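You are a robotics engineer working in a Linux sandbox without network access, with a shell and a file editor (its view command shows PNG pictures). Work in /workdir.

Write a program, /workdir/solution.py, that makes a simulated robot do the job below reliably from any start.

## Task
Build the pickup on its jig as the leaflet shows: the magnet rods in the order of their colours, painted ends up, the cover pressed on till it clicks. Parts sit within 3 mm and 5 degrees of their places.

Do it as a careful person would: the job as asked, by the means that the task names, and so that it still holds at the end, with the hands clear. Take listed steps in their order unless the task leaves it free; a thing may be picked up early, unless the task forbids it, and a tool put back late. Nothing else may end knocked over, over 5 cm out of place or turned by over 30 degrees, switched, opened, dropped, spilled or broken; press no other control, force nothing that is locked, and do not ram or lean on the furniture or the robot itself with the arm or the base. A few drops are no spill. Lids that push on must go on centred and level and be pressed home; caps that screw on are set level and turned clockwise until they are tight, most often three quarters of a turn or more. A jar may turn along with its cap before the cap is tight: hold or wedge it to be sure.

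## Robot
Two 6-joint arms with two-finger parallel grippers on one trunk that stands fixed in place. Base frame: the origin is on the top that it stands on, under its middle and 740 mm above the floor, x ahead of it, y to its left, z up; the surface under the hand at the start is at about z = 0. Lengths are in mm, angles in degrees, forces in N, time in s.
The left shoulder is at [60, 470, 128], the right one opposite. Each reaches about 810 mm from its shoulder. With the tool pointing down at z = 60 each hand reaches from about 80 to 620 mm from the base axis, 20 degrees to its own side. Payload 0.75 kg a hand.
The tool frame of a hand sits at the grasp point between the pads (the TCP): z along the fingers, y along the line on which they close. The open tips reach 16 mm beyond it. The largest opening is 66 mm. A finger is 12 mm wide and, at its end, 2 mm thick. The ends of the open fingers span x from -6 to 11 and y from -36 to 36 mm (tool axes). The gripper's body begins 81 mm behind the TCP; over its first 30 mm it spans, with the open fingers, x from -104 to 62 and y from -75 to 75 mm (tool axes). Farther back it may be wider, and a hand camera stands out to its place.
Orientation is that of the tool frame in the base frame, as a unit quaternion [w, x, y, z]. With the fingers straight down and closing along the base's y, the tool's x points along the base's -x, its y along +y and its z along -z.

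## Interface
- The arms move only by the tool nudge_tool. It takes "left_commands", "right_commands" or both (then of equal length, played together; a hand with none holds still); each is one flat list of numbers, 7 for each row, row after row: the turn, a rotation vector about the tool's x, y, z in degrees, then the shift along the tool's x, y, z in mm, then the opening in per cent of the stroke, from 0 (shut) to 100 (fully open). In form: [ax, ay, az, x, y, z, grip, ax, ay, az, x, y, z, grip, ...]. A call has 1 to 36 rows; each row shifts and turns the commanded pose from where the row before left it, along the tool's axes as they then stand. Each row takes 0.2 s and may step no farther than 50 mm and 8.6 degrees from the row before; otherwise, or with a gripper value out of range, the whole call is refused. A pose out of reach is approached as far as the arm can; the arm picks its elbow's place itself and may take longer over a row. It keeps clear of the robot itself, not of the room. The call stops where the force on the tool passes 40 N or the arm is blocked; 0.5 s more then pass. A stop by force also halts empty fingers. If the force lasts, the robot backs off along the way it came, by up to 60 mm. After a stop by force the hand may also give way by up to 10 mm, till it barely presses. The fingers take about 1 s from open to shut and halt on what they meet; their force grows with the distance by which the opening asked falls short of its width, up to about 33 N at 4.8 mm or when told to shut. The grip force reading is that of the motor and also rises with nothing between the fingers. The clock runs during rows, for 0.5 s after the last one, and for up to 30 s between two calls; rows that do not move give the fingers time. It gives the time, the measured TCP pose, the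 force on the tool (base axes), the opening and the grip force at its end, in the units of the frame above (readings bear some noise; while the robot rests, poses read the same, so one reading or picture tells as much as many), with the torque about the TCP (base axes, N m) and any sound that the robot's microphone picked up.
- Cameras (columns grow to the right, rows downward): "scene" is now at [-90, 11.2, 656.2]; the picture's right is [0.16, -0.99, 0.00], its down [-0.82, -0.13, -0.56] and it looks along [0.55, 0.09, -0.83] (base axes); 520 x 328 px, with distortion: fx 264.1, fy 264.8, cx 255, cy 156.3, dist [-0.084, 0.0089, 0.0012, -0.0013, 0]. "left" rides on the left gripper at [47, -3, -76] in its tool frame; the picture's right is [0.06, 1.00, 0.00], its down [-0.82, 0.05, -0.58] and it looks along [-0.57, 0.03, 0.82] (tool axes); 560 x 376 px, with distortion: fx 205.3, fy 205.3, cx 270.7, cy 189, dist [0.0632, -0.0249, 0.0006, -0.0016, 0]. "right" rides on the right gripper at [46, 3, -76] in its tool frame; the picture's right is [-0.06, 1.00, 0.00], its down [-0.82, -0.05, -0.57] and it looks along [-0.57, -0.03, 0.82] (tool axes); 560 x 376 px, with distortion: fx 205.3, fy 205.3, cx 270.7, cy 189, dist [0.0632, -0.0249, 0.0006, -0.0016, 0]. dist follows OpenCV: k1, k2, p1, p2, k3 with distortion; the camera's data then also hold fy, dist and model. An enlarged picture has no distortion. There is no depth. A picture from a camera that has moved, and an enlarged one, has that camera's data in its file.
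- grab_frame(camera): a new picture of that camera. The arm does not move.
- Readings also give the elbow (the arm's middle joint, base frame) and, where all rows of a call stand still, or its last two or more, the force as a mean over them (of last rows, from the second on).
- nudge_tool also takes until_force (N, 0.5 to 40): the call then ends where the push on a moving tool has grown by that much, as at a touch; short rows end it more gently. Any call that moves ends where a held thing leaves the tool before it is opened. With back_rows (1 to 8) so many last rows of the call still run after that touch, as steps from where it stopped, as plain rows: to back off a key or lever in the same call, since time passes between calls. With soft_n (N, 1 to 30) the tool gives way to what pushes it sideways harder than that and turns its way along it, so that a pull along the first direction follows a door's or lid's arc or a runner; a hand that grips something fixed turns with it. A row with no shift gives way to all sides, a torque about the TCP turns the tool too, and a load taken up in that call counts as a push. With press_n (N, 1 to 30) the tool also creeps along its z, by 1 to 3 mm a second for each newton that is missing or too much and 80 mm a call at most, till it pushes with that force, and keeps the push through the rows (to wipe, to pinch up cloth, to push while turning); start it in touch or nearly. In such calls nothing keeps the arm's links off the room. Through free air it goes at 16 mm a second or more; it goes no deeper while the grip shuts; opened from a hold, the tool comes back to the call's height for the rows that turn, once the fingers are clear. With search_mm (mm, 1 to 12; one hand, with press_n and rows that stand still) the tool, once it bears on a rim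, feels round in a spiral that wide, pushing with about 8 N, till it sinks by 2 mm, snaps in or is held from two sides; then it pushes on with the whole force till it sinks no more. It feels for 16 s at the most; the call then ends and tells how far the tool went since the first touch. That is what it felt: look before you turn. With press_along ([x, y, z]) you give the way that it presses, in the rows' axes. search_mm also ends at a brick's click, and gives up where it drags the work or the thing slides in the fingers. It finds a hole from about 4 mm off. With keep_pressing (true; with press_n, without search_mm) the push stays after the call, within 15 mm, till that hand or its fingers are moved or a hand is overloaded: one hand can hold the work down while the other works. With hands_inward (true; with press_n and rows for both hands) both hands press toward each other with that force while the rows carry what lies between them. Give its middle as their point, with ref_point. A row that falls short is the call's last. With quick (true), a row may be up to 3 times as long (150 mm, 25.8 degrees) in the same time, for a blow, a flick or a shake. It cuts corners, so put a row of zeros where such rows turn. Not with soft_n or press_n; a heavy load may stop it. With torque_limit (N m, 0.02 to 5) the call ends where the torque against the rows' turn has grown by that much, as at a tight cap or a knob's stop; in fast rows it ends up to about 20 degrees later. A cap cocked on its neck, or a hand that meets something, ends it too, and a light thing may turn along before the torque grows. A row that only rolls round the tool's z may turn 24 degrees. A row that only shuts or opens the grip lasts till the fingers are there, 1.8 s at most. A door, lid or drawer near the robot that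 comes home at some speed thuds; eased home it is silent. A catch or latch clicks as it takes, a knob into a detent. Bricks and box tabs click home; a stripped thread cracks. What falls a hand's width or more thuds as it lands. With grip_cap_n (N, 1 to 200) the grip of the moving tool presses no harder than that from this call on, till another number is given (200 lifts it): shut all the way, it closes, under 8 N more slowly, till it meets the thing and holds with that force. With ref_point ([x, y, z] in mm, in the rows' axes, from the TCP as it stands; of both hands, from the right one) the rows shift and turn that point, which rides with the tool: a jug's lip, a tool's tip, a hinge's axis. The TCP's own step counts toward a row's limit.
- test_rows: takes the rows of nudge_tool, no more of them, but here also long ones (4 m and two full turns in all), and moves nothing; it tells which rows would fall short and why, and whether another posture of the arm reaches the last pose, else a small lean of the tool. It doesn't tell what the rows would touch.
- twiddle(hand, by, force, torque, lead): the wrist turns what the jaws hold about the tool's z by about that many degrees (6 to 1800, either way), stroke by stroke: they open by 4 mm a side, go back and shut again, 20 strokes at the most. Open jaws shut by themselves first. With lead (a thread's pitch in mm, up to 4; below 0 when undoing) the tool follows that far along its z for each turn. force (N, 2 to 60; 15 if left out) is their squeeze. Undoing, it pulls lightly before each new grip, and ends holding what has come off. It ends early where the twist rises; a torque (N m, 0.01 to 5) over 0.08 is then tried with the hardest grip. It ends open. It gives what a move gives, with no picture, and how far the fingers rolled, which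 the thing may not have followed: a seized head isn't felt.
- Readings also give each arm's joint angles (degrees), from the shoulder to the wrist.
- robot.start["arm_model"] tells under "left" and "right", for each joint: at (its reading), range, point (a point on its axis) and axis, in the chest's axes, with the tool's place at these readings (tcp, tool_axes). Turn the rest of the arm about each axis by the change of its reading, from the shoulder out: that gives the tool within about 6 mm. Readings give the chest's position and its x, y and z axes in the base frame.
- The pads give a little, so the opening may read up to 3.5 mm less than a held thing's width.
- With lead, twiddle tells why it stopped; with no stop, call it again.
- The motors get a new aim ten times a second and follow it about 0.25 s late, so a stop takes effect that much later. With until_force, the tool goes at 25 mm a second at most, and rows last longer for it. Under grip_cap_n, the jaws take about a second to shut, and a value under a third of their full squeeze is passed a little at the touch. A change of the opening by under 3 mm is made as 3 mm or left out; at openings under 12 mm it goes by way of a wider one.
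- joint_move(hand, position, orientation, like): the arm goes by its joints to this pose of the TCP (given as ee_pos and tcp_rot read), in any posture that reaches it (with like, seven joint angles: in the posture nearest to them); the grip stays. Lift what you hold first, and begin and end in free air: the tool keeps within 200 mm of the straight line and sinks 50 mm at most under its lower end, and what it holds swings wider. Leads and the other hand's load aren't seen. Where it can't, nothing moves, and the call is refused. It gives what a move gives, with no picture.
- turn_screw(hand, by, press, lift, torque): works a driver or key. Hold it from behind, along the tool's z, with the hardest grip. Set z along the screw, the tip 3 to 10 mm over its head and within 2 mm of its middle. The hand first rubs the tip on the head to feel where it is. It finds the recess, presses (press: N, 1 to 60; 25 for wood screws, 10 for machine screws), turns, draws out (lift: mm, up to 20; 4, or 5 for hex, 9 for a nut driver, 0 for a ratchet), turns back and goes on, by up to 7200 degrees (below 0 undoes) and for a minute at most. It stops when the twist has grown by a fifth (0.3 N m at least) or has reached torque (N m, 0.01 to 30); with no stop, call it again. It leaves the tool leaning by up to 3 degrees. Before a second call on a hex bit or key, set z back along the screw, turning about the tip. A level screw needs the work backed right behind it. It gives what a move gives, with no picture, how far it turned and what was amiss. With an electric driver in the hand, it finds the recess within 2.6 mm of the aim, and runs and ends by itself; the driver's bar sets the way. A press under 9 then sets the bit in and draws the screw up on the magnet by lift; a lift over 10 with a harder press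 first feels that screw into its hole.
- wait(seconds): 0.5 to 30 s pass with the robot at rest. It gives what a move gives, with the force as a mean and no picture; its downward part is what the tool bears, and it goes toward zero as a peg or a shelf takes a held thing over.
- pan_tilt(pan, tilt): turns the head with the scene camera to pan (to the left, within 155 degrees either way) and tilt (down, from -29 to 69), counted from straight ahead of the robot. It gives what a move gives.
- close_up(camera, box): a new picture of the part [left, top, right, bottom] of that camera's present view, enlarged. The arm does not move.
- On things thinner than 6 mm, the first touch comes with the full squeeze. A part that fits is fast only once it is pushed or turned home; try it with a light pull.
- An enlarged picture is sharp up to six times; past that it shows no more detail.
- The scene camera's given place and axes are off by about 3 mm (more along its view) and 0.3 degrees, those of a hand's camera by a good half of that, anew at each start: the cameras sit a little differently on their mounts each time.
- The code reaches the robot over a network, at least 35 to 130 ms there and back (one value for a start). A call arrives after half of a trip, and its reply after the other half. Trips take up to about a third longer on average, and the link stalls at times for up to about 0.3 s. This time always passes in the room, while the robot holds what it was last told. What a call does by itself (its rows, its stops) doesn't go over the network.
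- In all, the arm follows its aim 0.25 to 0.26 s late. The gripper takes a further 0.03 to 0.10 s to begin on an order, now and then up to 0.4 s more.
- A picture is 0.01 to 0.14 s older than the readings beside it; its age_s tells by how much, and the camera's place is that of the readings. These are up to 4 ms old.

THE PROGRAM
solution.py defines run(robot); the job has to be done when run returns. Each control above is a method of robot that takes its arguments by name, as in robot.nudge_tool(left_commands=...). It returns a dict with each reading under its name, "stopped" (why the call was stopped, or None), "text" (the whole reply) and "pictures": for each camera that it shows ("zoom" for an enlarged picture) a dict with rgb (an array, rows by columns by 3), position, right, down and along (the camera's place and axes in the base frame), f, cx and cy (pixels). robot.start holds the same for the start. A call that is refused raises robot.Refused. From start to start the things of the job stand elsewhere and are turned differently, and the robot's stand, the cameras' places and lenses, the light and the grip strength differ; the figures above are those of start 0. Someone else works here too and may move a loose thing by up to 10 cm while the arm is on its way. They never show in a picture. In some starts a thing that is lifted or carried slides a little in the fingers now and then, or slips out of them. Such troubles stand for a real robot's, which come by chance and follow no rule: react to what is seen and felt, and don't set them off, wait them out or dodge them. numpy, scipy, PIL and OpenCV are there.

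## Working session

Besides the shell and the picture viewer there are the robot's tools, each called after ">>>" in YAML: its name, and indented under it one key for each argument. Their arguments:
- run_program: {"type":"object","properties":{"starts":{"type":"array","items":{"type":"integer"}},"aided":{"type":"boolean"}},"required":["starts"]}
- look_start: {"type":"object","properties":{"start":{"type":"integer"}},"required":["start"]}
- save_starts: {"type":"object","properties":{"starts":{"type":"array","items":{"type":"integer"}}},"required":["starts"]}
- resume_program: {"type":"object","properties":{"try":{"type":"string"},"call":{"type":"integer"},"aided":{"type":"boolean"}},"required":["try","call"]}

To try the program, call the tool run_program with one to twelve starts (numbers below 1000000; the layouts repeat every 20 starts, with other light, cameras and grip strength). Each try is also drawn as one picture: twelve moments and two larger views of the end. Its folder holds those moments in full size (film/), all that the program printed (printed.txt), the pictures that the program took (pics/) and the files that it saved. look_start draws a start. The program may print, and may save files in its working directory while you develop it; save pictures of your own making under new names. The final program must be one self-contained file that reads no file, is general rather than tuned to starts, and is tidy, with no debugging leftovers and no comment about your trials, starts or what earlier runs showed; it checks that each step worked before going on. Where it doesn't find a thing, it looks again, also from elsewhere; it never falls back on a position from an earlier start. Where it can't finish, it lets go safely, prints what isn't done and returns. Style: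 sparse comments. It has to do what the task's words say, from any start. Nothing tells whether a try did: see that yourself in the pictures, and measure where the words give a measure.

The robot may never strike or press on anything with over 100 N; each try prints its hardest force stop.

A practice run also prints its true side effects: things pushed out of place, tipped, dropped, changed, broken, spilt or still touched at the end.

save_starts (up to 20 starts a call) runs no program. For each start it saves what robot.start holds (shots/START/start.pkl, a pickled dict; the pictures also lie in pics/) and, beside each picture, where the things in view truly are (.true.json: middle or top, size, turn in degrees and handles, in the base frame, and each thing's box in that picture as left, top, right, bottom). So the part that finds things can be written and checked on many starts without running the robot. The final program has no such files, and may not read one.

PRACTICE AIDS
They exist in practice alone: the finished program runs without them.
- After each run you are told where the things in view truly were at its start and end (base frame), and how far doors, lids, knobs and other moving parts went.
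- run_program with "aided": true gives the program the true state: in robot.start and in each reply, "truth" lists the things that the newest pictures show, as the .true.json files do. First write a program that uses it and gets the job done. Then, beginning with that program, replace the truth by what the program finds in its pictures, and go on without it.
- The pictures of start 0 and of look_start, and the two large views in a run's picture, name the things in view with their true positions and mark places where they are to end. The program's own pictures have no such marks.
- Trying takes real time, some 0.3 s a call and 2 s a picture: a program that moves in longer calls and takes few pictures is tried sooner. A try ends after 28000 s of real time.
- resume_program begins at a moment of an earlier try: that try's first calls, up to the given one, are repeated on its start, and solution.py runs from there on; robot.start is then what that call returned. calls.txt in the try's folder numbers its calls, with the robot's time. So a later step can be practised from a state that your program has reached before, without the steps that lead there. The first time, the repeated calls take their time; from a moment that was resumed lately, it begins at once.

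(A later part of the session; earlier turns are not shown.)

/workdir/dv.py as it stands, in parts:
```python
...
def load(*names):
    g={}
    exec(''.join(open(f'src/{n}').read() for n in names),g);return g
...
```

```bash
cd /workdir; cat src/x_try1.py src/dev.py; cat dv.py mont.py
```

```text
def truth_pose(t, z=None):
    return shift(*t['centre'][:2], t['foot_top_z'][0] if z is None else z) @ turn(z=t['yaw'])

def park(arm):
    return shift(260, arm.side * 240, 240) @ turn(z=180 - arm.side * 45) @ turn(x=180)

def sense(arm):
    return turn(z=180 if arm.side > 0 else 0)

def calibrate(arm, jig, tilt):
    seen = []
    def residual(x):
        J = shift(*x[6:8]) @ jig @ turn(z=x[8])
        out = [untwist(inv(J) @ arm.chain.fk(q + x[:6]) @ arm.mount @ C) / [.3, .3, .3, .3, .3, .15] for q, C in seen]
        return np.concatenate(out + [x[:6] / 2.5, x[6:] / [2, 2, .5]])
    for k, (t, h, yaw) in enumerate(((tilt - 4, 70, 0), (tilt + 8, 55, 20), (tilt + 2, 50, -20))):
        arm.move(jig @ sense(arm) @ turn(z=yaw) @ grasp(h, t, 8 + t))
        if k == 0:
            view = arm.look(at(arm.pose(), np.vstack([finger_corners(arm.gap, s)[2:4] for s in (1, -1)])), 14)
            view.hidden[:] = 0
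            model = finger_model(arm.gap)
            M, q = fit(view, model, slide(view, model, [view.tool], 30), (3, 3, 3, .1, .1, .1), prior=view.tool)
            say('fingers', untwist(inv(view.tool) @ M), q); snap('fing', view, (model, M, ()))
            arm.mount = inv(M) @ view.cam
        view = arm.look(at(jig, JIG.corners), 14 if k == 0 else 5)
        guesses = [shift(z=dz) @ jig @ turn(z=dy) for dz in (-8, 0, 8) for dy in (-6, -3, 0, 3, 6)] if k == 0 else [jig]
        M, q = fit(view, JIG.edges, slide(view, JIG.edges, guesses, 90 if k == 0 else 30), (10,) * 6)
        snap('jig', view, (JIG.edges, M, ()))
        seen.append((view.q, inv(view.cam) @ M))
        r = least_squares(residual, np.zeros(9))
        arm.offset = r.x[:6]
        say('jig', untwist(inv(jig) @ M), q, 'off', r.x, 'res', np.abs(r.fun[:-9]).max())
    return shift(*r.x[6:8]) @ jig @ turn(z=r.x[8])

def trim(arm, goal, point, hover, tol, tries=4, yaw_tol=.5):
    for k in range(tries + 1):
        step, miss, rate = arm.correction(goal, point)
        height = -step[1] * rate
        say('  trim', miss, 'h', height, 'yaw', step[5], 'F', arm.force)
        if k == tries or (norm(miss) < tol and abs(height - hover) < max(.8, .35 * hover) and abs(step[5]) < yaw_tol):
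            return step, miss, rate
        if norm(miss) > 3.5:
            arm.move(arm.above(goal, point, hover), 8)
            continue
        rest = arm.aim + .7 * step * [0, 0, 0, 1, 1, 0]
        target = arm.q + step + np.eye(6)[1] * hover / rate
        joints = [j for j, off in ((1, abs(height - hover) > max(.6, .3 * hover)), (5, abs(step[5]) > .6 * yaw_tol)) if off]
        if joints:
            arm.follow([target], joints, rest)
        else:
            arm.play([rest])

def lower(arm, goal, point, beyond):
    step, miss, rate = arm.correction(goal, point)
    drop = step[1] - beyond / rate
    count = int(abs(drop * rate) / 1.5) + 1
    arm.follow([arm.q + np.eye(6)[1] * drop * (k + 1) / count for k in range(count)], [1], free=False)
    step, miss, rate = arm.correction(goal, point)
    say('  lowered', miss, 'h', -step[1] * rate, 'F', arm.force, 'gap', arm.gap)
    return -step[1] * rate

def see_part(arm, part, M, radius=0, sigma=(5, 5, 3, .7, .7, 5), blocks=()):
    view = arm.look(at(M, part.corners), 4 + radius)
    view.blocks = list(blocks)
    guess = slide(view, part.edges, [M @ turn(z=a) for a in (-4, 0, 4)], radius * view.scale(M[:3, 3]), part.own) if radius else M
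    F, q = fit(view, part.edges, guess, sigma, part.own, prior=M)
    say(part.name, untwist(inv(M) @ F), q); snap(part.name, view, (part.edges, F, part.own))
    return F

def pick_part(arm, part, M, G, width):
    arm.opening = 70.
    arm.move(shift(z=110) @ M @ G)
    arm.move(shift(z=45) @ M @ G)
    M = see_part(arm, part, M, 10)
    arm.move(shift(z=14) @ M @ G, 12)
    M = see_part(arm, part, M)
    goal = M @ G
    arm.move(goal, 4)
    trim(arm, goal, TIP, 0, 1., yaw_tol=1.5)
    M = see_part(arm, part, M)
    say('grasp err', untwist(inv(M @ G) @ arm.pose()))
    arm.grip(0); say('gap', arm.gap)
    held = inv(arm.pose()) @ M
    arm.move(shift(z=60) @ arm.pose(), 12)
    F = see_part(arm, part, arm.pose() @ held, 3, (3,) * 6)
    return inv(arm.pose()) @ F

def see_both(arm, part, held, jig, extra=()):
    view = arm.look(at(jig @ sense(arm), [[64, -42, -12], [64, 42, -12], [-15, -42, -12], [-15, 42, -12]]), 2)
    H, qh = fit(view, part.edges, view.tool @ held, (1,) * 6, part.own)
    view.blocks = [(H, part.low, part.high)] + [(jig @ shift(z=z), p.low, p.high) for p, z in extra]
    J, qj = fit(view, JIG.edges, jig, (2, 2, 1.5, .4, .4, 1))
    say('both', untwist(inv(view.tool @ held) @ H), qh, untwist(inv(jig) @ J), qj)
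    snap('bothj', view, (JIG.edges, J, ())); view.blocks = []; snap('bothp', view, (part.edges, H, part.own))
    return inv(view.tool) @ H, J

def place_part(arm, part, held, jig, seat, rim_z, extra=(), flip=False):
    rel = shift(z=seat) @ turn(z=180 * flip)
    goal = lambda: jig @ shift(z=rim_z - seat) @ rel @ inv(held)
    arm.move(shift(z=60) @ goal())
    arm.move(shift(z=30) @ goal())
    held, jig = see_both(arm, part, held, jig, extra)
    arm.move(arm.above(goal(), held[:3, 3], 4.5), 8)
    for attempt in range(6):
        held, jig = see_both(arm, part, held, jig, extra)
        trim(arm, goal(), held[:3, 3], 4, .5)
        h = lower(arm, goal(), held[:3, 3], rim_z - seat + 1)
        held, jig = see_both(arm, part, held, jig, extra)
        e = untwist(inv(jig @ rel) @ arm.pose() @ held)
        say('SEAT', part.name, attempt, e)
        if e[2] < 3 and np.abs(e[3:5]).max() < 3:
            break
        arm.move(arm.above(goal(), held[:3, 3], 4.5), 4)
    return held, jig

def see_rod(arm, colour, M, radius=0, sigma=(5, 5, 1.5, .5, .5, .01), sides=True):
    L = ROD_LENGTH[colour]
    view = arm.look(at(M, [[0, 0, 0], [0, 0, L]]), 6 + radius)
    if not sides: view.hidden[:] = 0
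    model = rod_model(L, at(inv(M), view.cam[:3, 3]), sides)
    guess = slide(view, model, [M], radius * view.scale(M[:3, 3])) if radius else M
    F, q = fit(view, model, guess, sigma, prior=M)
    say('rod', untwist(inv(M) @ F), q); snap('rod', view, (model, F, ()))
    return F

def do_rod(arm, colour, M, jig, slot, tilt, depth):
    L = ROD_LENGTH[colour]
    M = shift(*M[:3, 3]) @ turn(z=np.angle(complex(*(arm.chain.points[0, :2] - M[:2, 3])), deg=True))
    G = grasp(L - depth, tilt)
    arm.opening = 40.
    arm.move(shift(z=100) @ M @ G)
    arm.move(shift(z=35) @ M @ G)
    M = see_rod(arm, colour, M, 8)
    arm.move(shift(z=13) @ M @ G, 10)
    M = see_rod(arm, colour, M, 2)
    arm.move(M @ G, 4)
    trim(arm, M @ G, TIP, 0, .7, yaw_tol=5)
    M = see_rod(arm, colour, M)
    say('grasp err', untwist(inv(M @ G) @ arm.pose()))
    arm.grip(0); say('gap', arm.gap)
    held = inv(arm.pose()) @ M
    held[1, 3] = 0
    arm.move(shift(z=70) @ arm.pose(), 8)
    held = inv(arm.pose()) @ see_rod(arm, colour, arm.pose() @ held, 2, (1, 1, 1, 2, 3, .01), False)
    held = inv(arm.pose()) @ see_rod(arm, colour, arm.pose() @ held, 0, (1, 1, 1, 2, 3, .01), False)
    say('held', held[:3, 3], held[:3, 2], 'gap', arm.gap)
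    bob = jig @ shift(z=2)
    goal = lambda: bob @ shift(HOLES[slot], 0, 15) @ sense(arm) @ inv(held)
    def see_bobbin():
        view = arm.look(at(bob @ shift(HOLES[slot], 0, 0) @ sense(arm), [[28, 0, 0], [-6, 0, 15]]), 2)
        view.blocks = [(view.tool @ held, (-2.8, -2.8, 0), (2.8, 2.8, L))]
        F, q = fit(view, BOBBIN.edges, bob, (2, 2, 1.5, .4, .4, 1), BOBBIN.own)
        say('bobbin', untwist(inv(bob) @ F), q); snap('bob', view, (BOBBIN.edges, F, BOBBIN.own))
        return F
    arm.move(shift(z=45) @ goal())
    arm.move(shift(z=25) @ goal())
    bob = see_part(arm, BOBBIN, bob, 3, (2, 2, 2, .4, .4, 1), [(arm.pose() @ held, (-2.8, -2.8, 0), (2.8, 2.8, L))])
    held = inv(arm.pose()) @ see_rod(arm, colour, arm.pose() @ held, 0, (1, 1, 1, 2, 3, .01), False)
    arm.move(arm.above(goal(), held[:3, 3], 4.5), 6)
    for attempt in range(8):
        bob = see_bobbin()
        trim(arm, goal(), held[:3, 3], 3.5, .5, yaw_tol=5)
        h = lower(arm, goal(), held[:3, 3], 5)
        bob = see_bobbin()
        H = see_rod(arm, colour, arm.pose() @ held, 0, (1, 1, 1, 2, 3, .01), False)
        e = at(inv(bob @ shift(HOLES[slot], 0, 15)), at(arm.pose(), held[:3, 3]))
        say('PECK', colour, attempt, e)
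        if e[2] < -2.5:
            break
        arm.follow([arm.q - np.eye(6)[1] * .45], [1])
    else:
        raise Failed('rod')
    arm.grip(18)
    arm.look(at(bob, BOBBIN.corners), 4)
    arm.move(shift(z=40) @ arm.pose(), 6)
    see_part(arm, BOBBIN, bob)

def run(robot):
    arms = {h: Arm(robot, h) for h in ('left', 'right')}
    for a in arms.values():
        a.anchor(park(a))
    robot.pan_tilt(pan=0, tilt=56)
    robot.grab_frame(camera='scene')
    T = robot.last['truth']
    get = lambda n: [t for t in T if n in t['name']]
    jig0 = truth_pose(get('jig')[0], 35)
    jigs = {}
    tilt = 12
    for h in ('right', 'left'):
        jigs[h] = calibrate(arms[h], jig0, tilt)
        arms[h].move(park(arms[h]))
    active = [None]
    def choose(M):
        a = min(arms.values(), key=lambda a: norm(a.chain.points[0, :2] - M[:2, 3]))
        if active[0] not in (None, a):
            active[0].move(shift(z=60) @ active[0].pose()); active[0].move(park(active[0]))
        active[0] = a
        return a
    done = []
    for part, height, seat, rim_z in ((PLATE, -2.5, 0, 8.3), (BOBBIN, 5.5, 2, 8.3)):
        M = truth_pose(get(part.name)[0]); arm = choose(M)
        held = pick_part(arm, part, M, sense(arm) @ grasp(height, tilt), 20)
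        held, jigs[arm.hand] = place_part(arm, part, held, jigs[arm.hand], seat, rim_z, done)
        arm.grip(38)
        arm.move(shift(z=45) @ arm.pose(), 8)
        see_part(arm, part, jigs[arm.hand] @ shift(z=seat))
        done.append((part, seat))
    slots = dict(red=[0, 4], yellow=[1, 5], blue=[2, 3])
    for colour, name, depth in (('red', 'short', 7), ('yellow', 'medium', 7), ('blue', 'long', 7)):
        for t in get(name)[:2]:
            M = truth_pose(t); arm = choose(M)
            do_rod(arm, colour, M, jigs[arm.hand], slots[colour].pop(0), tilt, depth)

# ---------------------------------------------------------------- dev only
import pickle, traceback, os
np.set_printoptions(precision=2, suppress=True, linewidth=200)
LOG = []
class Spy:
    def __init__(s, robot):
        s.r, s.start, s.Refused, s.n, s.t = robot, robot.start, robot.Refused, 0, 0.
        s.last = robot.start
    def __getattr__(s, name):
        f = getattr(s.r, name)
        def g(**k):
            s.n += 1
            r = f(**k)
            s.t = r.get('time_s', s.t); s.last = r
            LOG.append(dict(kind='call', n=s.n, name=name, args=k, reply={a: b for a, b in r.items() if a != 'pictures'}))
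            extra = [l for l in r.get('text', '').split('\n') if l and not l.startswith(('left_', 'right_', 'chest', 'head', 'time_s', 'left joints', 'right joints'))]
            if (extra and name not in ('close_up', 'grab_frame')) or r.get('stopped'): say('   !!', name, r.get('stopped'), ' | '.join(extra)[:400])
            return r
        return g
SPY = OUT = None
def say(*a):
    print('[%d %.0fs]' % (SPY.n, SPY.t), *[round(float(x), 2) if isinstance(x, (float, np.floating)) else x for x in a], file=OUT, flush=True)
def note(tag, **k):
    LOG.append(dict(kind=tag, n=SPY.n, **k))
def snap(tag, v, *items):
    im = v.rgb.copy()
    for model, M, own in items:
        P, uv, n, seen = v.layout(model, M, own); d, f = v.edges(uv, n, model['pol'], 2)
        for p, s, ok in zip(uv, seen, f & (np.abs(d) < 1)):
            if s: cv2.circle(im, tuple(int(round(x * 16)) for x in p), 14, (0, 255, 0) if ok else (255, 0, 255), -1, cv2.LINE_AA, 4)
    cv2.imwrite('o%04d_%s.jpg' % (SPY.n, tag), im[..., ::-1], [cv2.IMWRITE_JPEG_QUALITY, 88])
    note('view', name=tag, cam=v.cam, tool=getattr(v, 'tool', None), poses=[i[1] for i in items], blocks=v.blocks)
def truth(name):
    return [t for t in SPY.last.get('truth') or [] if name in t['name']]
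_run = run
def run(robot):
    global SPY, OUT
    OUT = open('say.txt', 'w')
    SPY = Spy(robot)
    try:
        _run(SPY)
    except Exception:
        say(traceback.format_exc()); print(traceback.format_exc()[-300:])
    finally:
        pickle.dump(LOG, open('log.pkl', 'wb'))
import pickle,json,glob,sys
import numpy as np, cv2
np.set_printoptions(precision=2,suppress=True,linewidth=200)
def load(*names):
    g={}
    exec(''.join(open(f'src/{n}').read() for n in names),g);return g
def pic(path):
    p=json.load(open(path.replace('.png','.json')));p['rgb']=cv2.imread(path)[...,::-1].copy();return p
def qR(q):
    from scipy.spatial.transform import Rotation as Rot
    return Rot.from_quat([q[1],q[2],q[3],q[0]]).as_matrix()
def overlay(v,model,M,own=(),k=1,im=None):
    P,uv,n,seen=v.layout(model,M,own);d,f=v.edges(uv,n,model['pol'],2)
    if im is None: im=cv2.resize(v.rgb,None,fx=k,fy=k,interpolation=cv2.INTER_CUBIC)
    for p,s,ok in zip(uv,seen,f&(np.abs(d)<1)):
        if s: cv2.circle(im,tuple(int(round(x*16)) for x in ((p+.5)*k-.5)),16,(0,255,0) if ok else (255,0,255),-1,cv2.LINE_AA,4)
    return im
from mont import mont
import sys
from PIL import Image, ImageDraw
def mont(files,out,cols=3,scale=1.0):
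    ims=[Image.open(f).convert('RGB') if isinstance(f,str) else Image.fromarray(f) for f in files]
    w=int(max(i.width for i in ims)*scale);h=int(max(i.height for i in ims)*scale)
    rows=(len(ims)+cols-1)//cols
    W=Image.new('RGB',(w*cols,h*rows))
    for k,i in enumerate(ims):
        if scale!=1: i=i.resize((int(i.width*scale),int(i.height*scale)),Image.LANCZOS)
        if isinstance(files[k],str): ImageDraw.Draw(i).text((3,3),files[k].split('/')[-1],fill=(255,255,0))
        W.paste(i,((k%cols)*w,(k//cols)*h))
    W.save(out)
if __name__=='__main__':
    mont(sys.argv[4:],sys.argv[1],int(sys.argv[2]),float(sys.argv[3]))
```

```bash
cd /workdir; ls runs/014_start12 | head -150 | tr '\n' ' '; grep -v trim runs/014_start12/say.txt | tail -120
```

```text
calls.txt film film.png log.pkl o0006_fing.jpg o0007_jig.jpg o0009_jig.jpg o0011_jig.jpg o0014_fing.jpg o0015_jig.jpg o0017_jig.jpg o0019_jig.jpg o0023_plate.jpg o0025_plate.jpg o0029_plate.jpg o0032_plate.jpg o0035_bothj.jpg o0035_bothp.jpg o0037_bothj.jpg o0037_bothp.jpg o0042_bothj.jpg o0042_bothp.jpg o0045_plate.jpg o0048_bobbin.jpg o0050_bobbin.jpg o0056_bobbin.jpg o0059_bobbin.jpg o0062_bothj.jpg o0062_bothp.jpg o0064_bothj.jpg o0064_bothp.jpg o0070_bothj.jpg o0070_bothp.jpg o0073_bobbin.jpg o0078_rod.jpg o0080_rod.jpg o0083_rod.jpg o0086_rod.jpg o0087_rod.jpg o0090_bobbin.jpg o0091_rod.jpg o0093_bob.jpg o0099_bob.jpg o0100_rod.jpg o0102_bob.jpg o0106_bob.jpg o0107_rod.jpg o0109_bob.jpg o0113_bob.jpg o0114_rod.jpg o0116_bob.jpg o0122_bob.jpg o0123_rod.jpg o0125_bob.jpg o0129_bob.jpg o0130_rod.jpg o0134_bobbin.jpg o0137_rod.jpg o0139_rod.jpg o0145_rod.jpg o0148_rod.jpg o0149_rod.jpg o0152_bobbin.jpg o0153_rod.jpg o0155_bob.jpg o0161_bob.jpg o0162_rod.jpg o0166_bobbin.jpg o0169_rod.jpg o0171_rod.jpg o0175_rod.jpg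 o0178_rod.jpg o0179_rod.jpg o0182_bobbin.jpg o0183_rod.jpg o0185_bob.jpg o0189_bob.jpg o0190_rod.jpg o0192_bob.jpg o0198_bob.jpg o0199_rod.jpg o0203_bobbin.jpg pics printed.txt say.txt solution.py [6 8s] fingers [-1.55 -1.66  1.12  0.04  0.   -0.08] 0.95
[7 8s] jig [-3.33 -3.52  1.96 -1.49 -1.32 -1.06] 0.49 off [ 0.04 -1.45  2.75 -0.98 -2.8  -0.83  0.16  0.78 -0.02] res 0.44
[9 10s] jig [-0.72  1.15 -1.96 -1.66 -0.2   0.07] 0.56 off [-0.11 -1.57  2.74 -1.06 -2.83 -1.99  2.11  0.67  0.98] res 3.85
[11 14s] jig [3.08 1.05 4.34 0.33 1.55 1.16] 0.71 off [-0.48 -0.37  1.15 -0.78 -1.65 -3.27  4.15  1.85  1.87] res 8.91
[14 20s] fingers [-1.98  0.12  2.39  0.04  0.01 -0.04] 0.93
[15 20s] jig [ 2.54  4.91  1.9   2.8  -0.01 -1.75] 0.79 off [-0.95  0.01  0.36  2.7   0.37  0.2  -0.08 -0.07  0.01] res 0.16
[17 23s] jig [ 0.04 -1.44  0.78  0.29  0.06 -0.04] 0.71 off [-1.28  0.17  0.14  3.17  0.66 -0.38 -0.01  0.37 -0.09] res 1.3
[19 26s] jig [-0.52  0.41 -0.2  -0.58  0.27 -0.07] 0.8 off [-1.27  0.03  0.34  3.11  0.56 -0.54  0.16  1.   -0.26] res 1.75
[23 34s] plate [-0.2  -0.82 -1.02 -0.06 -0.07 -0.45] 0.75
[25 36s] plate [-0.02 -0.15  0.52 -0.02  0.05  0.03] 0.72
[29 41s] plate [ 0.2  -0.26 -0.14 -0.08  0.03 -0.28] 0.69
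[29 41s] grasp err [ 0.9   0.31  0.01 -0.24  0.25  0.33]
[30 43s] gap 19.0
[32 45s] plate [ 0.75  1.17  0.24 -0.32 -0.49 -0.17] 0.67
[35 49s] both [ 0.06  0.1  -0.43 -0.02 -0.18  0.02] 0.61 [ 0.3   0.04  0.32  0.01  0.01 -0.01] 0.79
[37 51s] both [-0.26  0.17  0.69  0.03  0.21 -0.08] 0.52 [-0.14 -0.38  0.39  0.13 -0.02 -0.06] 0.81
[41 57s]   lowered [-0.19  2.14] h -7.21 F [ 0.2  0.6 -2.5] gap 19.0
[42 57s] both [-0.28 -0.2   0.96  0.09  0.35  0.04] 0.66 [ 0.11 -0.24 -0.05  0.05 -0.04 -0.03] 0.83
[42 57s] SEAT plate 0 [-0.    0.09  2.86 -0.37  0.91  0.11]
[45 61s] plate [-0.33  0.36 -0.49 -0.    0.44  0.07] 0.71
[48 67s] bobbin [-0.12  4.29 -0.69 -0.12  0.15 -0.24] 0.69
[50 68s] bobbin [ 0.36 -0.06 -0.24 -0.11  0.03 -0.12] 0.62
[56 76s] bobbin [-0.08  0.06  0.24  0.04  0.18 -0.  ] 0.59
[56 76s] grasp err [ 0.29 -1.67 -0.72  0.48 -0.43  0.05]
[57 78s] gap 13.2
[59 80s] bobbin [-0.02 -0.23  0.5  -0.03  0.57  0.15] 0.56
[62 86s] both [ 0.07  0.13 -0.37  0.53 -0.19  0.12] 0.64 [-0.23  0.52 -0.14 -0.12 -0.07  0.06] 0.88
[64 88s] both [ 0.1  -0.09  0.17 -0.37 -0.84 -0.13] 0.71 [ 0.14 -0.32  0.24  0.11 -0.01 -0.05] 0.87
[69 94s]   lowered [-0.38  1.42] h -6.45 F [ 1.5 -4.7 -0.3] gap 13.2
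[70 94s] both [ 0.03  0.01  0.03 -0.17 -0.11  0.04] 0.69 [ 0.06 -0.26 -0.25  0.01  0.09  0.03] 0.82
[70 94s] SEAT bobbin 0 [-0.36  0.33  0.41 -0.56 -0.52  0.2 ]
[73 98s] bobbin [-0.42  1.05  0.   -0.18  0.02  0.14] 0.68
[78 108s] rod [ 0.94  3.16 -1.76  0.14  0.16  0.  ] 0.78
[80 110s] rod [ 0.26 -0.21 -0.25  0.01  0.08  0.  ] 0.8
[83 112s] rod [ 0.6  -0.32  0.62  0.    0.06 -0.  ] 0.77
[83 112s] grasp err [ 0.34  0.17  0.23 -0.15  0.1   0.18]
[84 114s] gap 3.5
[86 117s] rod [-0.79 -0.55 -0.15 -0.52  1.23 -0.  ] 0.7
[87 117s] rod [-0.9   0.56 -0.12 -0.06 -0.17  0.  ] 0.78
[87 117s] held [ 4.66 -0.   27.07] [-0.19 -0.   -0.98] gap 3.5
[90 122s] bobbin [ 2.21  2.16  2.02  0.28  0.5  -0.09] 0.72
[91 122s] rod [-0.16  0.1  -0.3   0.33 -0.1  -0.  ] 0.78
[93 124s] bobbin [ 0.47 -0.18  0.21  0.12  0.04 -0.12] 0.59
[98 130s]   lowered [ 0.13 -0.08] h -1.47 F [-0.6 -3.7  1.6] gap 3.5
[99 130s] bobbin [ 0.09 -0.5   0.05  0.13  0.05  0.16] 0.66
[100 130s] rod [-0.08  0.01 -0.22  0.04 -0.57  0.  ] 0.68
[100 130s] PECK red 0 [ 0.97 -0.97 -1.7 ]
[102 132s] bobbin [ 0.09 -0.01  0.16 -0.13 -0.04 -0.1 ] 0.56
[105 137s]   lowered [0.75 0.33] h -1.62 F [-0.3 -3.8  0.3] gap 3.5
[106 137s] bobbin [ 0.36  0.1   0.14 -0.02  0.06  0.13] 0.72
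[107 137s] rod [-0.13  0.11 -0.32  0.43 -0.26 -0.  ] 0.55
[107 137s] PECK red 1 [ 0.95 -2.06 -1.96]
[109 138s] bobbin [ 0.04  0.02  0.17  0.03  0.11 -0.02] 0.72
[112 143s]   lowered [-1.09 -1.33] h -2.26 F [1.8 8.5 1.7] gap 3.5
[113 143s] bobbin [-0.06 -0.1  -0.23 -0.   -0.01  0.  ] 0.64
[114 143s] rod [ 0.23 -0.01 -0.29 -0.04 -1.65  0.  ] 0.68
[114 143s] PECK red 2 [-0.02 -0.16 -2.25]
[116 145s] bobbin [ 0.05 -0.04 -0.34  0.09 -0.05 -0.01] 0.57
[121 153s]   lowered [0.72 0.3 ] h -1.22 F [-0.8 -4.   1.2] gap 3.5
[122 153s] bobbin [ 0.17 -0.27  0.06  0.17 -0.04 -0.06] 0.63
[123 153s] rod [-0.03 -0.11 -0.14 -0.33 -0.05 -0.  ] 0.72
[123 153s] PECK red 3 [ 1.11 -1.83 -1.66]
[125 154s] bobbin [ 0.28  0.21  0.07 -0.15  0.1   0.01] 0.7
[128 159s]   lowered [-0.98 -1.1 ] h -2.28 F [-0.5  0.2 -0.9] gap 3.5
[129 159s] bobbin [ 0.2  -0.2   0.28 -0.09  0.1   0.1 ] 0.75
[130 159s] rod [-0.14 -0.05 -0.24  0.24  0.03  0.  ] 0.72
[130 159s] PECK red 4 [-0.22 -0.37 -2.63]
[134 164s] bobbin [-1.46  0.57 -0.54  0.15  0.15 -0.02] 0.68
[137 168s] rod [-0.09  3.69 -0.3   0.03 -0.08  0.  ] 0.81
[139 170s] rod [ 0.43 -0.43  0.05  0.09  0.04  0.  ] 0.75
[145 175s] rod [-1.16 -0.   -1.49  0.03  0.37  0.  ] 0.59
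[145 175s] grasp err [ 0.67  0.51 -1.59  0.14  0.14 -0.38]
[146 177s] gap 3.8
[148 180s] rod [ 0.14 -0.57  0.34 -0.11  0.67  0.  ] 0.75
[149 180s] rod [ 0.01 -0.03 -0.09  0.21  0.15  0.  ] 0.25
[149 180s] held [ 5.31  0.6  29.66] [-0.19  0.   -0.98] gap 3.8
[152 183s] bobbin [ 3.05  1.28  1.86  0.22  0.33 -0.17] 0.66
[153 183s] rod [-0.14 -0.36  0.04 -0.61  0.16  0.  ] 0.2
[155 186s] bobbin [ 0.3  -0.28  0.72  0.13  0.24  0.03] 0.59
[160 193s]   lowered [ 0.18 -1.06] h -4.17 F [ 0.7  3.9 -0.1] gap 3.8
[161 193s] bobbin [ 0.15 -0.12 -0.26 -0.01  0.11 -0.05] 0.64
[162 193s] rod [ 0.23 -0.06 -0.18  0.12  0.02  0.  ] 0.1
[162 193s] PECK yellow 0 [ 0.34 -1.64 -4.04]
[166 198s] bobbin [-0.74  0.64 -0.29  0.16  0.31  0.13] 0.65
[169 203s] rod [-2.16  3.78  0.01 -0.01  0.05  0.  ] 0.39
[171 205s] rod [-0.39 -0.44 -0.56 -0.07  0.13 -0.  ] 0.36
[175 208s] rod [-0.49  0.04 -0.19  0.06  0.19 -0.  ] 0.36
[175 208s] grasp err [ 1.78  1.11  0.18 -0.38  0.55 -0.05]
[176 210s] gap 3.5
[178 213s] rod [-0.07 -0.77  0.08 -0.24 -1.    0.  ] 0.25
[179 213s] rod [ 0.05  0.2   0.05  0.85 -0.27  0.  ] 0.25
[179 213s] held [ 4.54  0.57 29.45] [-0.22  0.01 -0.98] gap 3.5
[182 217s] bobbin [ 3.47  1.2   2.46  0.27  0.3  -0.06] 0.6
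[183 217s] rod [ 0.12  0.03 -0.12 -0.12 -0.43  0.  ] 0.15
[185 219s] bobbin [ 0.46 -0.43  0.2   0.24  0.24 -0.16] 0.58
[188 224s]   lowered [ 0.39 -0.55] h -2.35 F [0.8 1.7 1.3] gap 3.5
[189 224s] bobbin [ 0.01 -0.32  0.06 -0.08  0.17 -0.02] 0.6
[190 224s] rod [-0.03 -0.06 -0.11 -0.08 -0.24  0.  ] 0.2
[190 224s] PECK blue 0 [ 0.63 -1.36 -2.42]
[192 226s] bobbin [ 0.06  0.13  0.05 -0.11  0.47 -0.25] 0.57
[197 232s]   lowered [0.41 0.66] h -2.11 F [-2.9 -5.1 -0.5] gap 3.5
[198 232s] bobbin [ 0.05 -0.1  -0.07 -0.11  0.47  0.07] 0.61
[199 232s] rod [-0.14 -0.03 -0.04 -0.16  0.59  0.  ] 0.28
[199 232s] PECK blue 1 [ 1.71 -1.9  -2.73]
[203 236s] bobbin [-0.98  0.57 -0.43  0.3  -0.14  0.28] 0.64
```

```bash
cd /workdir; d=runs/014_start12; python3 mont.py /tmp/m1.png 3 1 $d/o0083_rod.jpg $d/o0087_rod.jpg $d/o0099_bob.jpg $d/o0129_bob.jpg $d/o0130_rod.jpg $d/o0145_rod.jpg $d/o0149_rod.jpg $d/o0161_bob.jpg $d/o0162_rod.jpg $d/o0175_rod.jpg $d/o0179_rod.jpg $d/o0198_bob.jpg
```

```text
(no output)
```

View /tmp/m1.png

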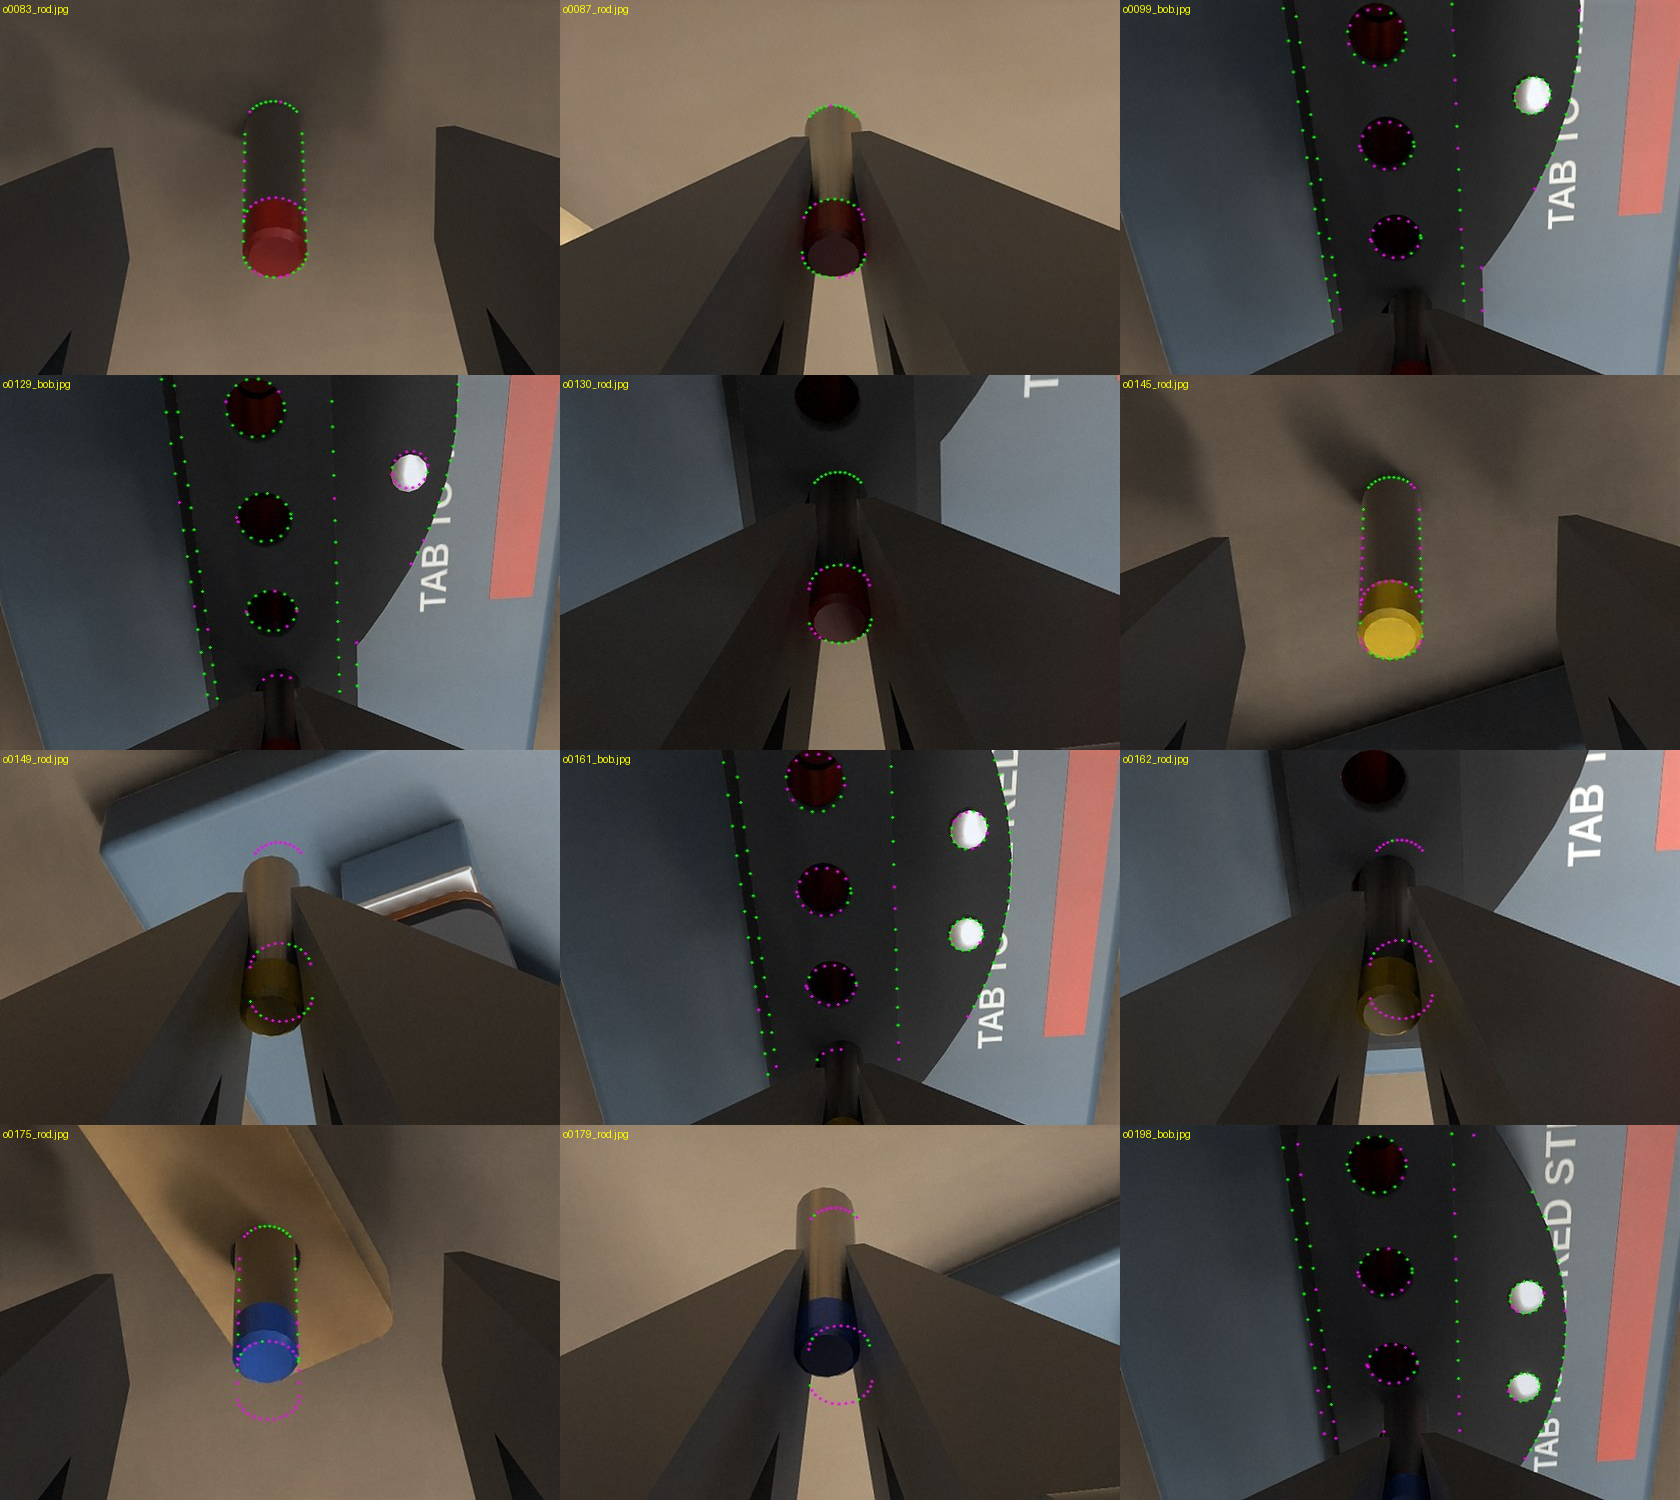

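```bash
cd /workdir; python3 - <<'E'
import pickle,numpy as np
L=pickle.load(open('runs/014_start12/log.pkl','rb'))
for e in L:
    if e['kind']=='call' and e['n'] in (83,87,99,100,106,113,122,129,130,134,145,161,175,189,198,203):
        print(e['n'],e['name'])
        for t in e['reply'].get('truth') or []:
            if any(k in t['name'] for k in ('magnet','rod','bobbin','rack')): print('   ',{k:v for k,v in t.items() if k not in('box','boxes')})
E
ls runs/014_start12/pics | head -8; cat runs/014_start12/printed.txt | head
```

```text
83 close_up
    {'name': 'wound bobbin', 'centre': [170.0, -10.0, 45.0], 'size': [88.0, 30.0, 15.0], 'yaw': -90.0, 'tilt': 0, 'foot_top_z': [37.0, 52.0]}
    {'name': 'short magnet rod', 'centre': [250.0, -232.0, 18.0], 'size': [5.0, 5.0, 18.0], 'yaw': -71.0, 'tilt': 0, 'foot_top_z': [9.0, 27.0]}
    {'name': 'medium magnet rod', 'centre': [180.0, -95.0, 19.0], 'size': [5.0, 5.0, 20.0], 'yaw': 110.0, 'tilt': 0, 'foot_top_z': [9.0, 29.0]}
    {'name': 'long magnet rod', 'centre': [200.0, -130.0, 20.0], 'size': [5.0, 5.0, 21.0], 'yaw': -90.0, 'tilt': 0, 'foot_top_z': [9.0, 30.0]}
87 close_up
    {'name': 'wound bobbin', 'centre': [170.0, -10.0, 45.0], 'size': [88.0, 30.0, 15.0], 'yaw': -90.0, 'tilt': 0, 'foot_top_z': [37.0, 52.0]}
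    {'name': 'short magnet rod', 'centre': [249.0, -231.0, 89.0], 'size': [5.0, 5.0, 18.0], 'yaw': -72.0, 'tilt': 1, 'foot_top_z': [80.0, 98.0]}
    {'name': 'medium magnet rod', 'centre': [180.0, -95.0, 19.0], 'size': [5.0, 5.0, 20.0], 'yaw': 110.0, 'tilt': 0, 'foot_top_z': [9.0, 29.0]}
    {'name': 'long magnet rod', 'centre': [200.0, -130.0, 20.0], 'size': [5.0, 5.0, 21.0], 'yaw': -90.0, 'tilt': 0, 'foot_top_z': [9.0, 30.0]}
99 close_up
    {'name': 'wound bobbin', 'centre': [170.0, -10.0, 45.0], 'size': [88.0, 30.0, 15.0], 'yaw': -90.0, 'tilt': 0, 'foot_top_z': [37.0, 52.0]}
    {'name': 'short magnet rod', 'centre': [174.0, 15.0, 61.0], 'size': [5.0, 5.0, 18.0], 'yaw': -31.0, 'tilt': 2, 'foot_top_z': [52.0, 70.0]}
    {'name': 'medium magnet rod', 'centre': [180.0, -95.0, 19.0], 'size': [5.0, 5.0, 20.0], 'yaw': 110.0, 'tilt': 0, 'foot_top_z': [9.0, 29.0]}
    {'name': 'long magnet rod', 'centre': [200.0, -130.0, 20.0], 'size': [5.0, 5.0, 21.0], 'yaw': -90.0, 'tilt': 0, 'foot_top_z': [9.0, 30.0]}
100 close_up
    {'name': 'wound bobbin', 'centre': [170.0, -10.0, 45.0], 'size': [88.0, 30.0, 15.0], 'yaw': -90.0, 'tilt': 0, 'foot_top_z': [37.0, 52.0]}
    {'name': 'short magnet rod', 'centre': [174.0, 15.0, 61.0], 'size': [5.0, 5.0, 18.0], 'yaw': -31.0, 'tilt': 2, 'foot_top_z': [52.0, 70.0]}
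    {'name': 'medium magnet rod', 'centre': [180.0, -95.0, 19.0], 'size': [5.0, 5.0, 20.0], 'yaw': 110.0, 'tilt': 0, 'foot_top_z': [9.0, 29.0]}
    {'name': 'long magnet rod', 'centre': [200.0, -130.0, 20.0], 'size': [5.0, 5.0, 21.0], 'yaw': -90.0, 'tilt': 0, 'foot_top_z': [9.0, 30.0]}
106 close_up
    {'name': 'wound bobbin', 'centre': [170.0, -10.0, 45.0], 'size': [88.0, 30.0, 15.0], 'yaw': -90.0, 'tilt': 0, 'foot_top_z': [37.0, 52.0]}
    {'name': 'short magnet rod', 'centre': [173.0, 14.0, 61.0], 'size': [5.0, 5.0, 18.0], 'yaw': -31.0, 'tilt': 2, 'foot_top_z': [52.0, 70.0]}
    {'name': 'medium magnet rod', 'centre': [180.0, -95.0, 19.0], 'size': [5.0, 5.0, 20.0], 'yaw': 110.0, 'tilt': 0, 'foot_top_z': [9.0, 29.0]}
    {'name': 'long magnet rod', 'centre': [200.0, -130.0, 20.0], 'size': [5.0, 5.0, 21.0], 'yaw': -90.0, 'tilt': 0, 'foot_top_z': [9.0, 30.0]}
113 close_up
    {'name': 'wound bobbin', 'centre': [170.0, -10.0, 45.0], 'size': [88.0, 30.0, 15.0], 'yaw': -90.0, 'tilt': 0, 'foot_top_z': [37.0, 52.0]}
    {'name': 'short magnet rod', 'centre': [175.0, 15.0, 61.0], 'size': [5.0, 5.0, 18.0], 'yaw': -31.0, 'tilt': 1, 'foot_top_z': [52.0, 70.0]}
    {'name': 'medium magnet rod', 'centre': [180.0, -95.0, 19.0], 'size': [5.0, 5.0, 20.0], 'yaw': 110.0, 'tilt': 0, 'foot_top_z': [9.0, 29.0]}
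    {'name': 'long magnet rod', 'centre': [200.0, -130.0, 20.0], 'size': [5.0, 5.0, 21.0], 'yaw': -90.0, 'tilt': 0, 'foot_top_z': [9.0, 30.0]}
122 close_up
    {'name': 'wound bobbin', 'centre': [170.0, -10.0, 45.0], 'size': [88.0, 30.0, 15.0], 'yaw': -90.0, 'tilt': 0, 'foot_top_z': [37.0, 52.0]}
    {'name': 'short magnet rod', 'centre': [173.0, 14.0, 61.0], 'size': [5.0, 5.0, 18.0], 'yaw': -63.0, 'tilt': 2, 'foot_top_z': [52.0, 70.0]}
    {'name': 'medium magnet rod', 'centre': [180.0, -95.0, 19.0], 'size': [5.0, 5.0, 20.0], 'yaw': 110.0, 'tilt': 0, 'foot_top_z': [9.0, 29.0]}
    {'name': 'long magnet rod', 'centre': [200.0, -130.0, 20.0], 'size': [5.0, 5.0, 21.0], 'yaw': -90.0, 'tilt': 0, 'foot_top_z': [9.0, 30.0]}
129 close_up
    {'name': 'wound bobbin', 'centre': [170.0, -10.0, 45.0], 'size': [88.0, 30.0, 15.0], 'yaw': -90.0, 'tilt': 0, 'foot_top_z': [37.0, 52.0]}
    {'name': 'short magnet rod', 'centre': [174.0, 15.0, 60.0], 'size': [5.0, 5.0, 18.0], 'yaw': -62.0, 'tilt': 2, 'foot_top_z': [51.0, 69.0]}
    {'name': 'medium magnet rod', 'centre': [180.0, -95.0, 19.0], 'size': [5.0, 5.0, 20.0], 'yaw': 110.0, 'tilt': 0, 'foot_top_z': [9.0, 29.0]}
    {'name': 'long magnet rod', 'centre': [200.0, -130.0, 20.0], 'size': [5.0, 5.0, 21.0], 'yaw': -90.0, 'tilt': 0, 'foot_top_z': [9.0, 30.0]}
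130 close_up
    {'name': 'wound bobbin', 'centre': [170.0, -10.0, 45.0], 'size': [88.0, 30.0, 15.0], 'yaw': -90.0, 'tilt': 0, 'foot_top_z': [37.0, 52.0]}
    {'name': 'short magnet rod', 'centre': [174.0, 15.0, 60.0], 'size': [5.0, 5.0, 18.0], 'yaw': -62.0, 'tilt': 2, 'foot_top_z': [51.0, 69.0]}
    {'name': 'medium magnet rod', 'centre': [180.0, -95.0, 19.0], 'size': [5.0, 5.0, 20.0], 'yaw': 110.0, 'tilt': 0, 'foot_top_z': [9.0, 29.0]}
    {'name': 'long magnet rod', 'centre': [200.0, -130.0, 20.0], 'size': [5.0, 5.0, 21.0], 'yaw': -90.0, 'tilt': 0, 'foot_top_z': [9.0, 30.0]}
134 close_up
    {'name': 'wound bobbin', 'centre': [170.0, -10.0, 45.0], 'size': [88.0, 30.0, 15.0], 'yaw': -90.0, 'tilt': 0, 'foot_top_z': [37.0, 52.0]}
    {'name': 'short magnet rod', 'centre': [175.0, 16.0, 46.0], 'size': [5.0, 5.0, 18.0], 'yaw': -27.0, 'tilt': 0, 'foot_top_z': [37.0, 55.0]}
    {'name': 'medium magnet rod', 'centre': [180.0, -95.0, 19.0], 'size': [5.0, 5.0, 20.0], 'yaw': 110.0, 'tilt': 0, 'foot_top_z': [9.0, 29.0]}
    {'name': 'long magnet rod', 'centre': [200.0, -130.0, 20.0], 'size': [5.0, 5.0, 21.0], 'yaw': -90.0, 'tilt': 0, 'foot_top_z': [9.0, 30.0]}
145 close_up
    {'name': 'wound bobbin', 'centre': [170.0, -10.0, 45.0], 'size': [88.0, 30.0, 15.0], 'yaw': -90.0, 'tilt': 0, 'foot_top_z': [37.0, 52.0]}
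    {'name': 'short magnet rod', 'centre': [175.0, 16.0, 46.0], 'size': [5.0, 5.0, 18.0], 'yaw': -27.0, 'tilt': 0, 'foot_top_z': [37.0, 55.0]}
    {'name': 'medium magnet rod', 'centre': [180.0, -95.0, 19.0], 'size': [5.0, 5.0, 20.0], 'yaw': 110.0, 'tilt': 0, 'foot_top_z': [9.0, 29.0]}
    {'name': 'long magnet rod', 'centre': [200.0, -130.0, 20.0], 'size': [5.0, 5.0, 21.0], 'yaw': -90.0, 'tilt': 0, 'foot_top_z': [9.0, 30.0]}
161 close_up
    {'name': 'wound bobbin', 'centre': [170.0, -10.0, 45.0], 'size': [88.0, 30.0, 15.0], 'yaw': -90.0, 'tilt': 0, 'foot_top_z': [37.0, 52.0]}
    {'name': 'short magnet rod', 'centre': [175.0, 16.0, 46.0], 'size': [5.0, 5.0, 18.0], 'yaw': -27.0, 'tilt': 0, 'foot_top_z': [37.0, 55.0]}
    {'name': 'medium magnet rod', 'centre': [174.0, 4.0, 61.0], 'size': [5.0, 5.0, 20.0], 'yaw': 131.0, 'tilt': 1, 'foot_top_z': [51.0, 71.0]}
    {'name': 'long magnet rod', 'centre': [200.0, -130.0, 20.0], 'size': [5.0, 5.0, 21.0], 'yaw': -90.0, 'tilt': 0, 'foot_top_z': [9.0, 30.0]}
175 close_up
    {'name': 'wound bobbin', 'centre': [170.0, -10.0, 45.0], 'size': [88.0, 30.0, 15.0], 'yaw': -90.0, 'tilt': 0, 'foot_top_z': [37.0, 52.0]}
    {'name': 'short magnet rod', 'centre': [175.0, 16.0, 46.0], 'size': [5.0, 5.0, 18.0], 'yaw': -27.0, 'tilt': 0, 'foot_top_z': [37.0, 55.0]}
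    {'name': 'medium magnet rod', 'centre': [175.0, 5.0, 47.0], 'size': [5.0, 5.0, 20.0], 'yaw': 113.0, 'tilt': 0, 'foot_top_z': [37.0, 57.0]}
    {'name': 'long magnet rod', 'centre': [200.0, -130.0, 20.0], 'size': [5.0, 5.0, 21.0], 'yaw': -90.0, 'tilt': 0, 'foot_top_z': [9.0, 30.0]}
189 close_up
    {'name': 'wound bobbin', 'centre': [170.0, -10.0, 45.0], 'size': [88.0, 30.0, 15.0], 'yaw': -90.0, 'tilt': 0, 'foot_top_z': [37.0, 52.0]}
    {'name': 'short magnet rod', 'centre': [175.0, 16.0, 46.0], 'size': [5.0, 5.0, 18.0], 'yaw': -27.0, 'tilt': 0, 'foot_top_z': [37.0, 55.0]}
    {'name': 'medium magnet rod', 'centre': [175.0, 5.0, 47.0], 'size': [5.0, 5.0, 20.0], 'yaw': 113.0, 'tilt': 0, 'foot_top_z': [37.0, 57.0]}
    {'name': 'long magnet rod', 'centre': [174.0, -9.0, 63.0], 'size': [5.0, 5.0, 21.0], 'yaw': -67.0, 'tilt': 2, 'foot_top_z': [52.0, 73.0]}
198 close_up
    {'name': 'wound bobbin', 'centre': [170.0, -10.0, 45.0], 'size': [88.0, 30.0, 15.0], 'yaw': -90.0, 'tilt': 0, 'foot_top_z': [37.0, 52.0]}
    {'name': 'short magnet rod', 'centre': [175.0, 16.0, 46.0], 'size': [5.0, 5.0, 18.0], 'yaw': -27.0, 'tilt': 0, 'foot_top_z': [37.0, 55.0]}
    {'name': 'medium magnet rod', 'centre': [175.0, 5.0, 47.0], 'size': [5.0, 5.0, 20.0], 'yaw': 113.0, 'tilt': 0, 'foot_top_z': [37.0, 57.0]}
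    {'name': 'long magnet rod', 'centre': [174.0, -11.0, 63.0], 'size': [5.0, 5.0, 21.0], 'yaw': -68.0, 'tilt': 2, 'foot_top_z': [52.0, 73.0]}
203 close_up
    {'name': 'wound bobbin', 'centre': [170.0, -10.0, 45.0], 'size': [88.0, 30.0, 15.0], 'yaw': -90.0, 'tilt': 0, 'foot_top_z': [37.0, 52.0]}
    {'name': 'short magnet rod', 'centre': [175.0, 16.0, 46.0], 'size': [5.0, 5.0, 18.0], 'yaw': -27.0, 'tilt': 0, 'foot_top_z': [37.0, 55.0]}
    {'name': 'medium magnet rod', 'centre': [175.0, 5.0, 47.0], 'size': [5.0, 5.0, 20.0], 'yaw': 113.0, 'tilt': 0, 'foot_top_z': [37.0, 57.0]}
    {'name': 'long magnet rod', 'centre': [174.0, -11.0, 63.0], 'size': [5.0, 5.0, 21.0], 'yaw': -68.0, 'tilt': 0, 'foot_top_z': [52.0, 73.0]}
000_left.json
000_left.png
000_right.json
000_right.png
000_scene.json
000_scene.png
004_scene.json
004_scene.png
```

```bash
cd /workdir; ls runs/014_start12/pics | grep png | tr '\n' ' '; python3 - <<'E'
import cv2,numpy as np
d='runs/014_start12/pics/'
import glob
out=[]
for n in (83,87,145,149,175,179,199):
    f=glob.glob(d+'%03d_*.png'%n)[0]
    im=cv2.imread(f)[50:310,205:345]
    im=(255*(im/255.)**.6).astype(np.uint8)
    out.append(cv2.resize(im,None,fx=2,fy=2,interpolation=cv2.INTER_CUBIC))
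cv2.imwrite('/tmp/m1.png',np.hstack(out))
E
```

```text
000_left.png 000_right.png 000_scene.png 004_scene.png 006_zoom.png 007_zoom.png 010_zoom.png 012_zoom.png 016_zoom.png 017_zoom.png 020_zoom.png 022_zoom.png 027_zoom.png 030_zoom.png 035_zoom.png 038_zoom.png 042_zoom.png 044_zoom.png 050_zoom.png 054_zoom.png 058_zoom.png 060_zoom.png 068_zoom.png 071_zoom.png 075_zoom.png 077_zoom.png 085_zoom.png 088_zoom.png 095_zoom.png 097_zoom.png 101_zoom.png 104_zoom.png 105_zoom.png 109_zoom.png 110_zoom.png 112_zoom.png 119_zoom.png 120_zoom.png 122_zoom.png 127_zoom.png 128_zoom.png 130_zoom.png 135_zoom.png 136_zoom.png 138_zoom.png 145_zoom.png 146_zoom.png 148_zoom.png 152_zoom.png 153_zoom.png 155_zoom.png 158_zoom.png 161_zoom.png 164_zoom.png 170_zoom.png 174_zoom.png 175_zoom.png 178_zoom.png 179_zoom.png 181_zoom.png 188_zoom.png 189_zoom.png 191_zoom.png 193_zoom.png 197_zoom.png 199_zoom.png 203_zoom.png 207_zoom.png 208_zoom.png 211_zoom.png 212_zoom.png 214_zoom.png 219_zoom.png 220_zoom.png 222_zoom.png 228_zoom.png 229_zoom.png 231_zoom.png 234_zoom.png Traceback (most recent call last):
  File "<stdin>", line 6, in <module>
IndexError: list index out of range
```

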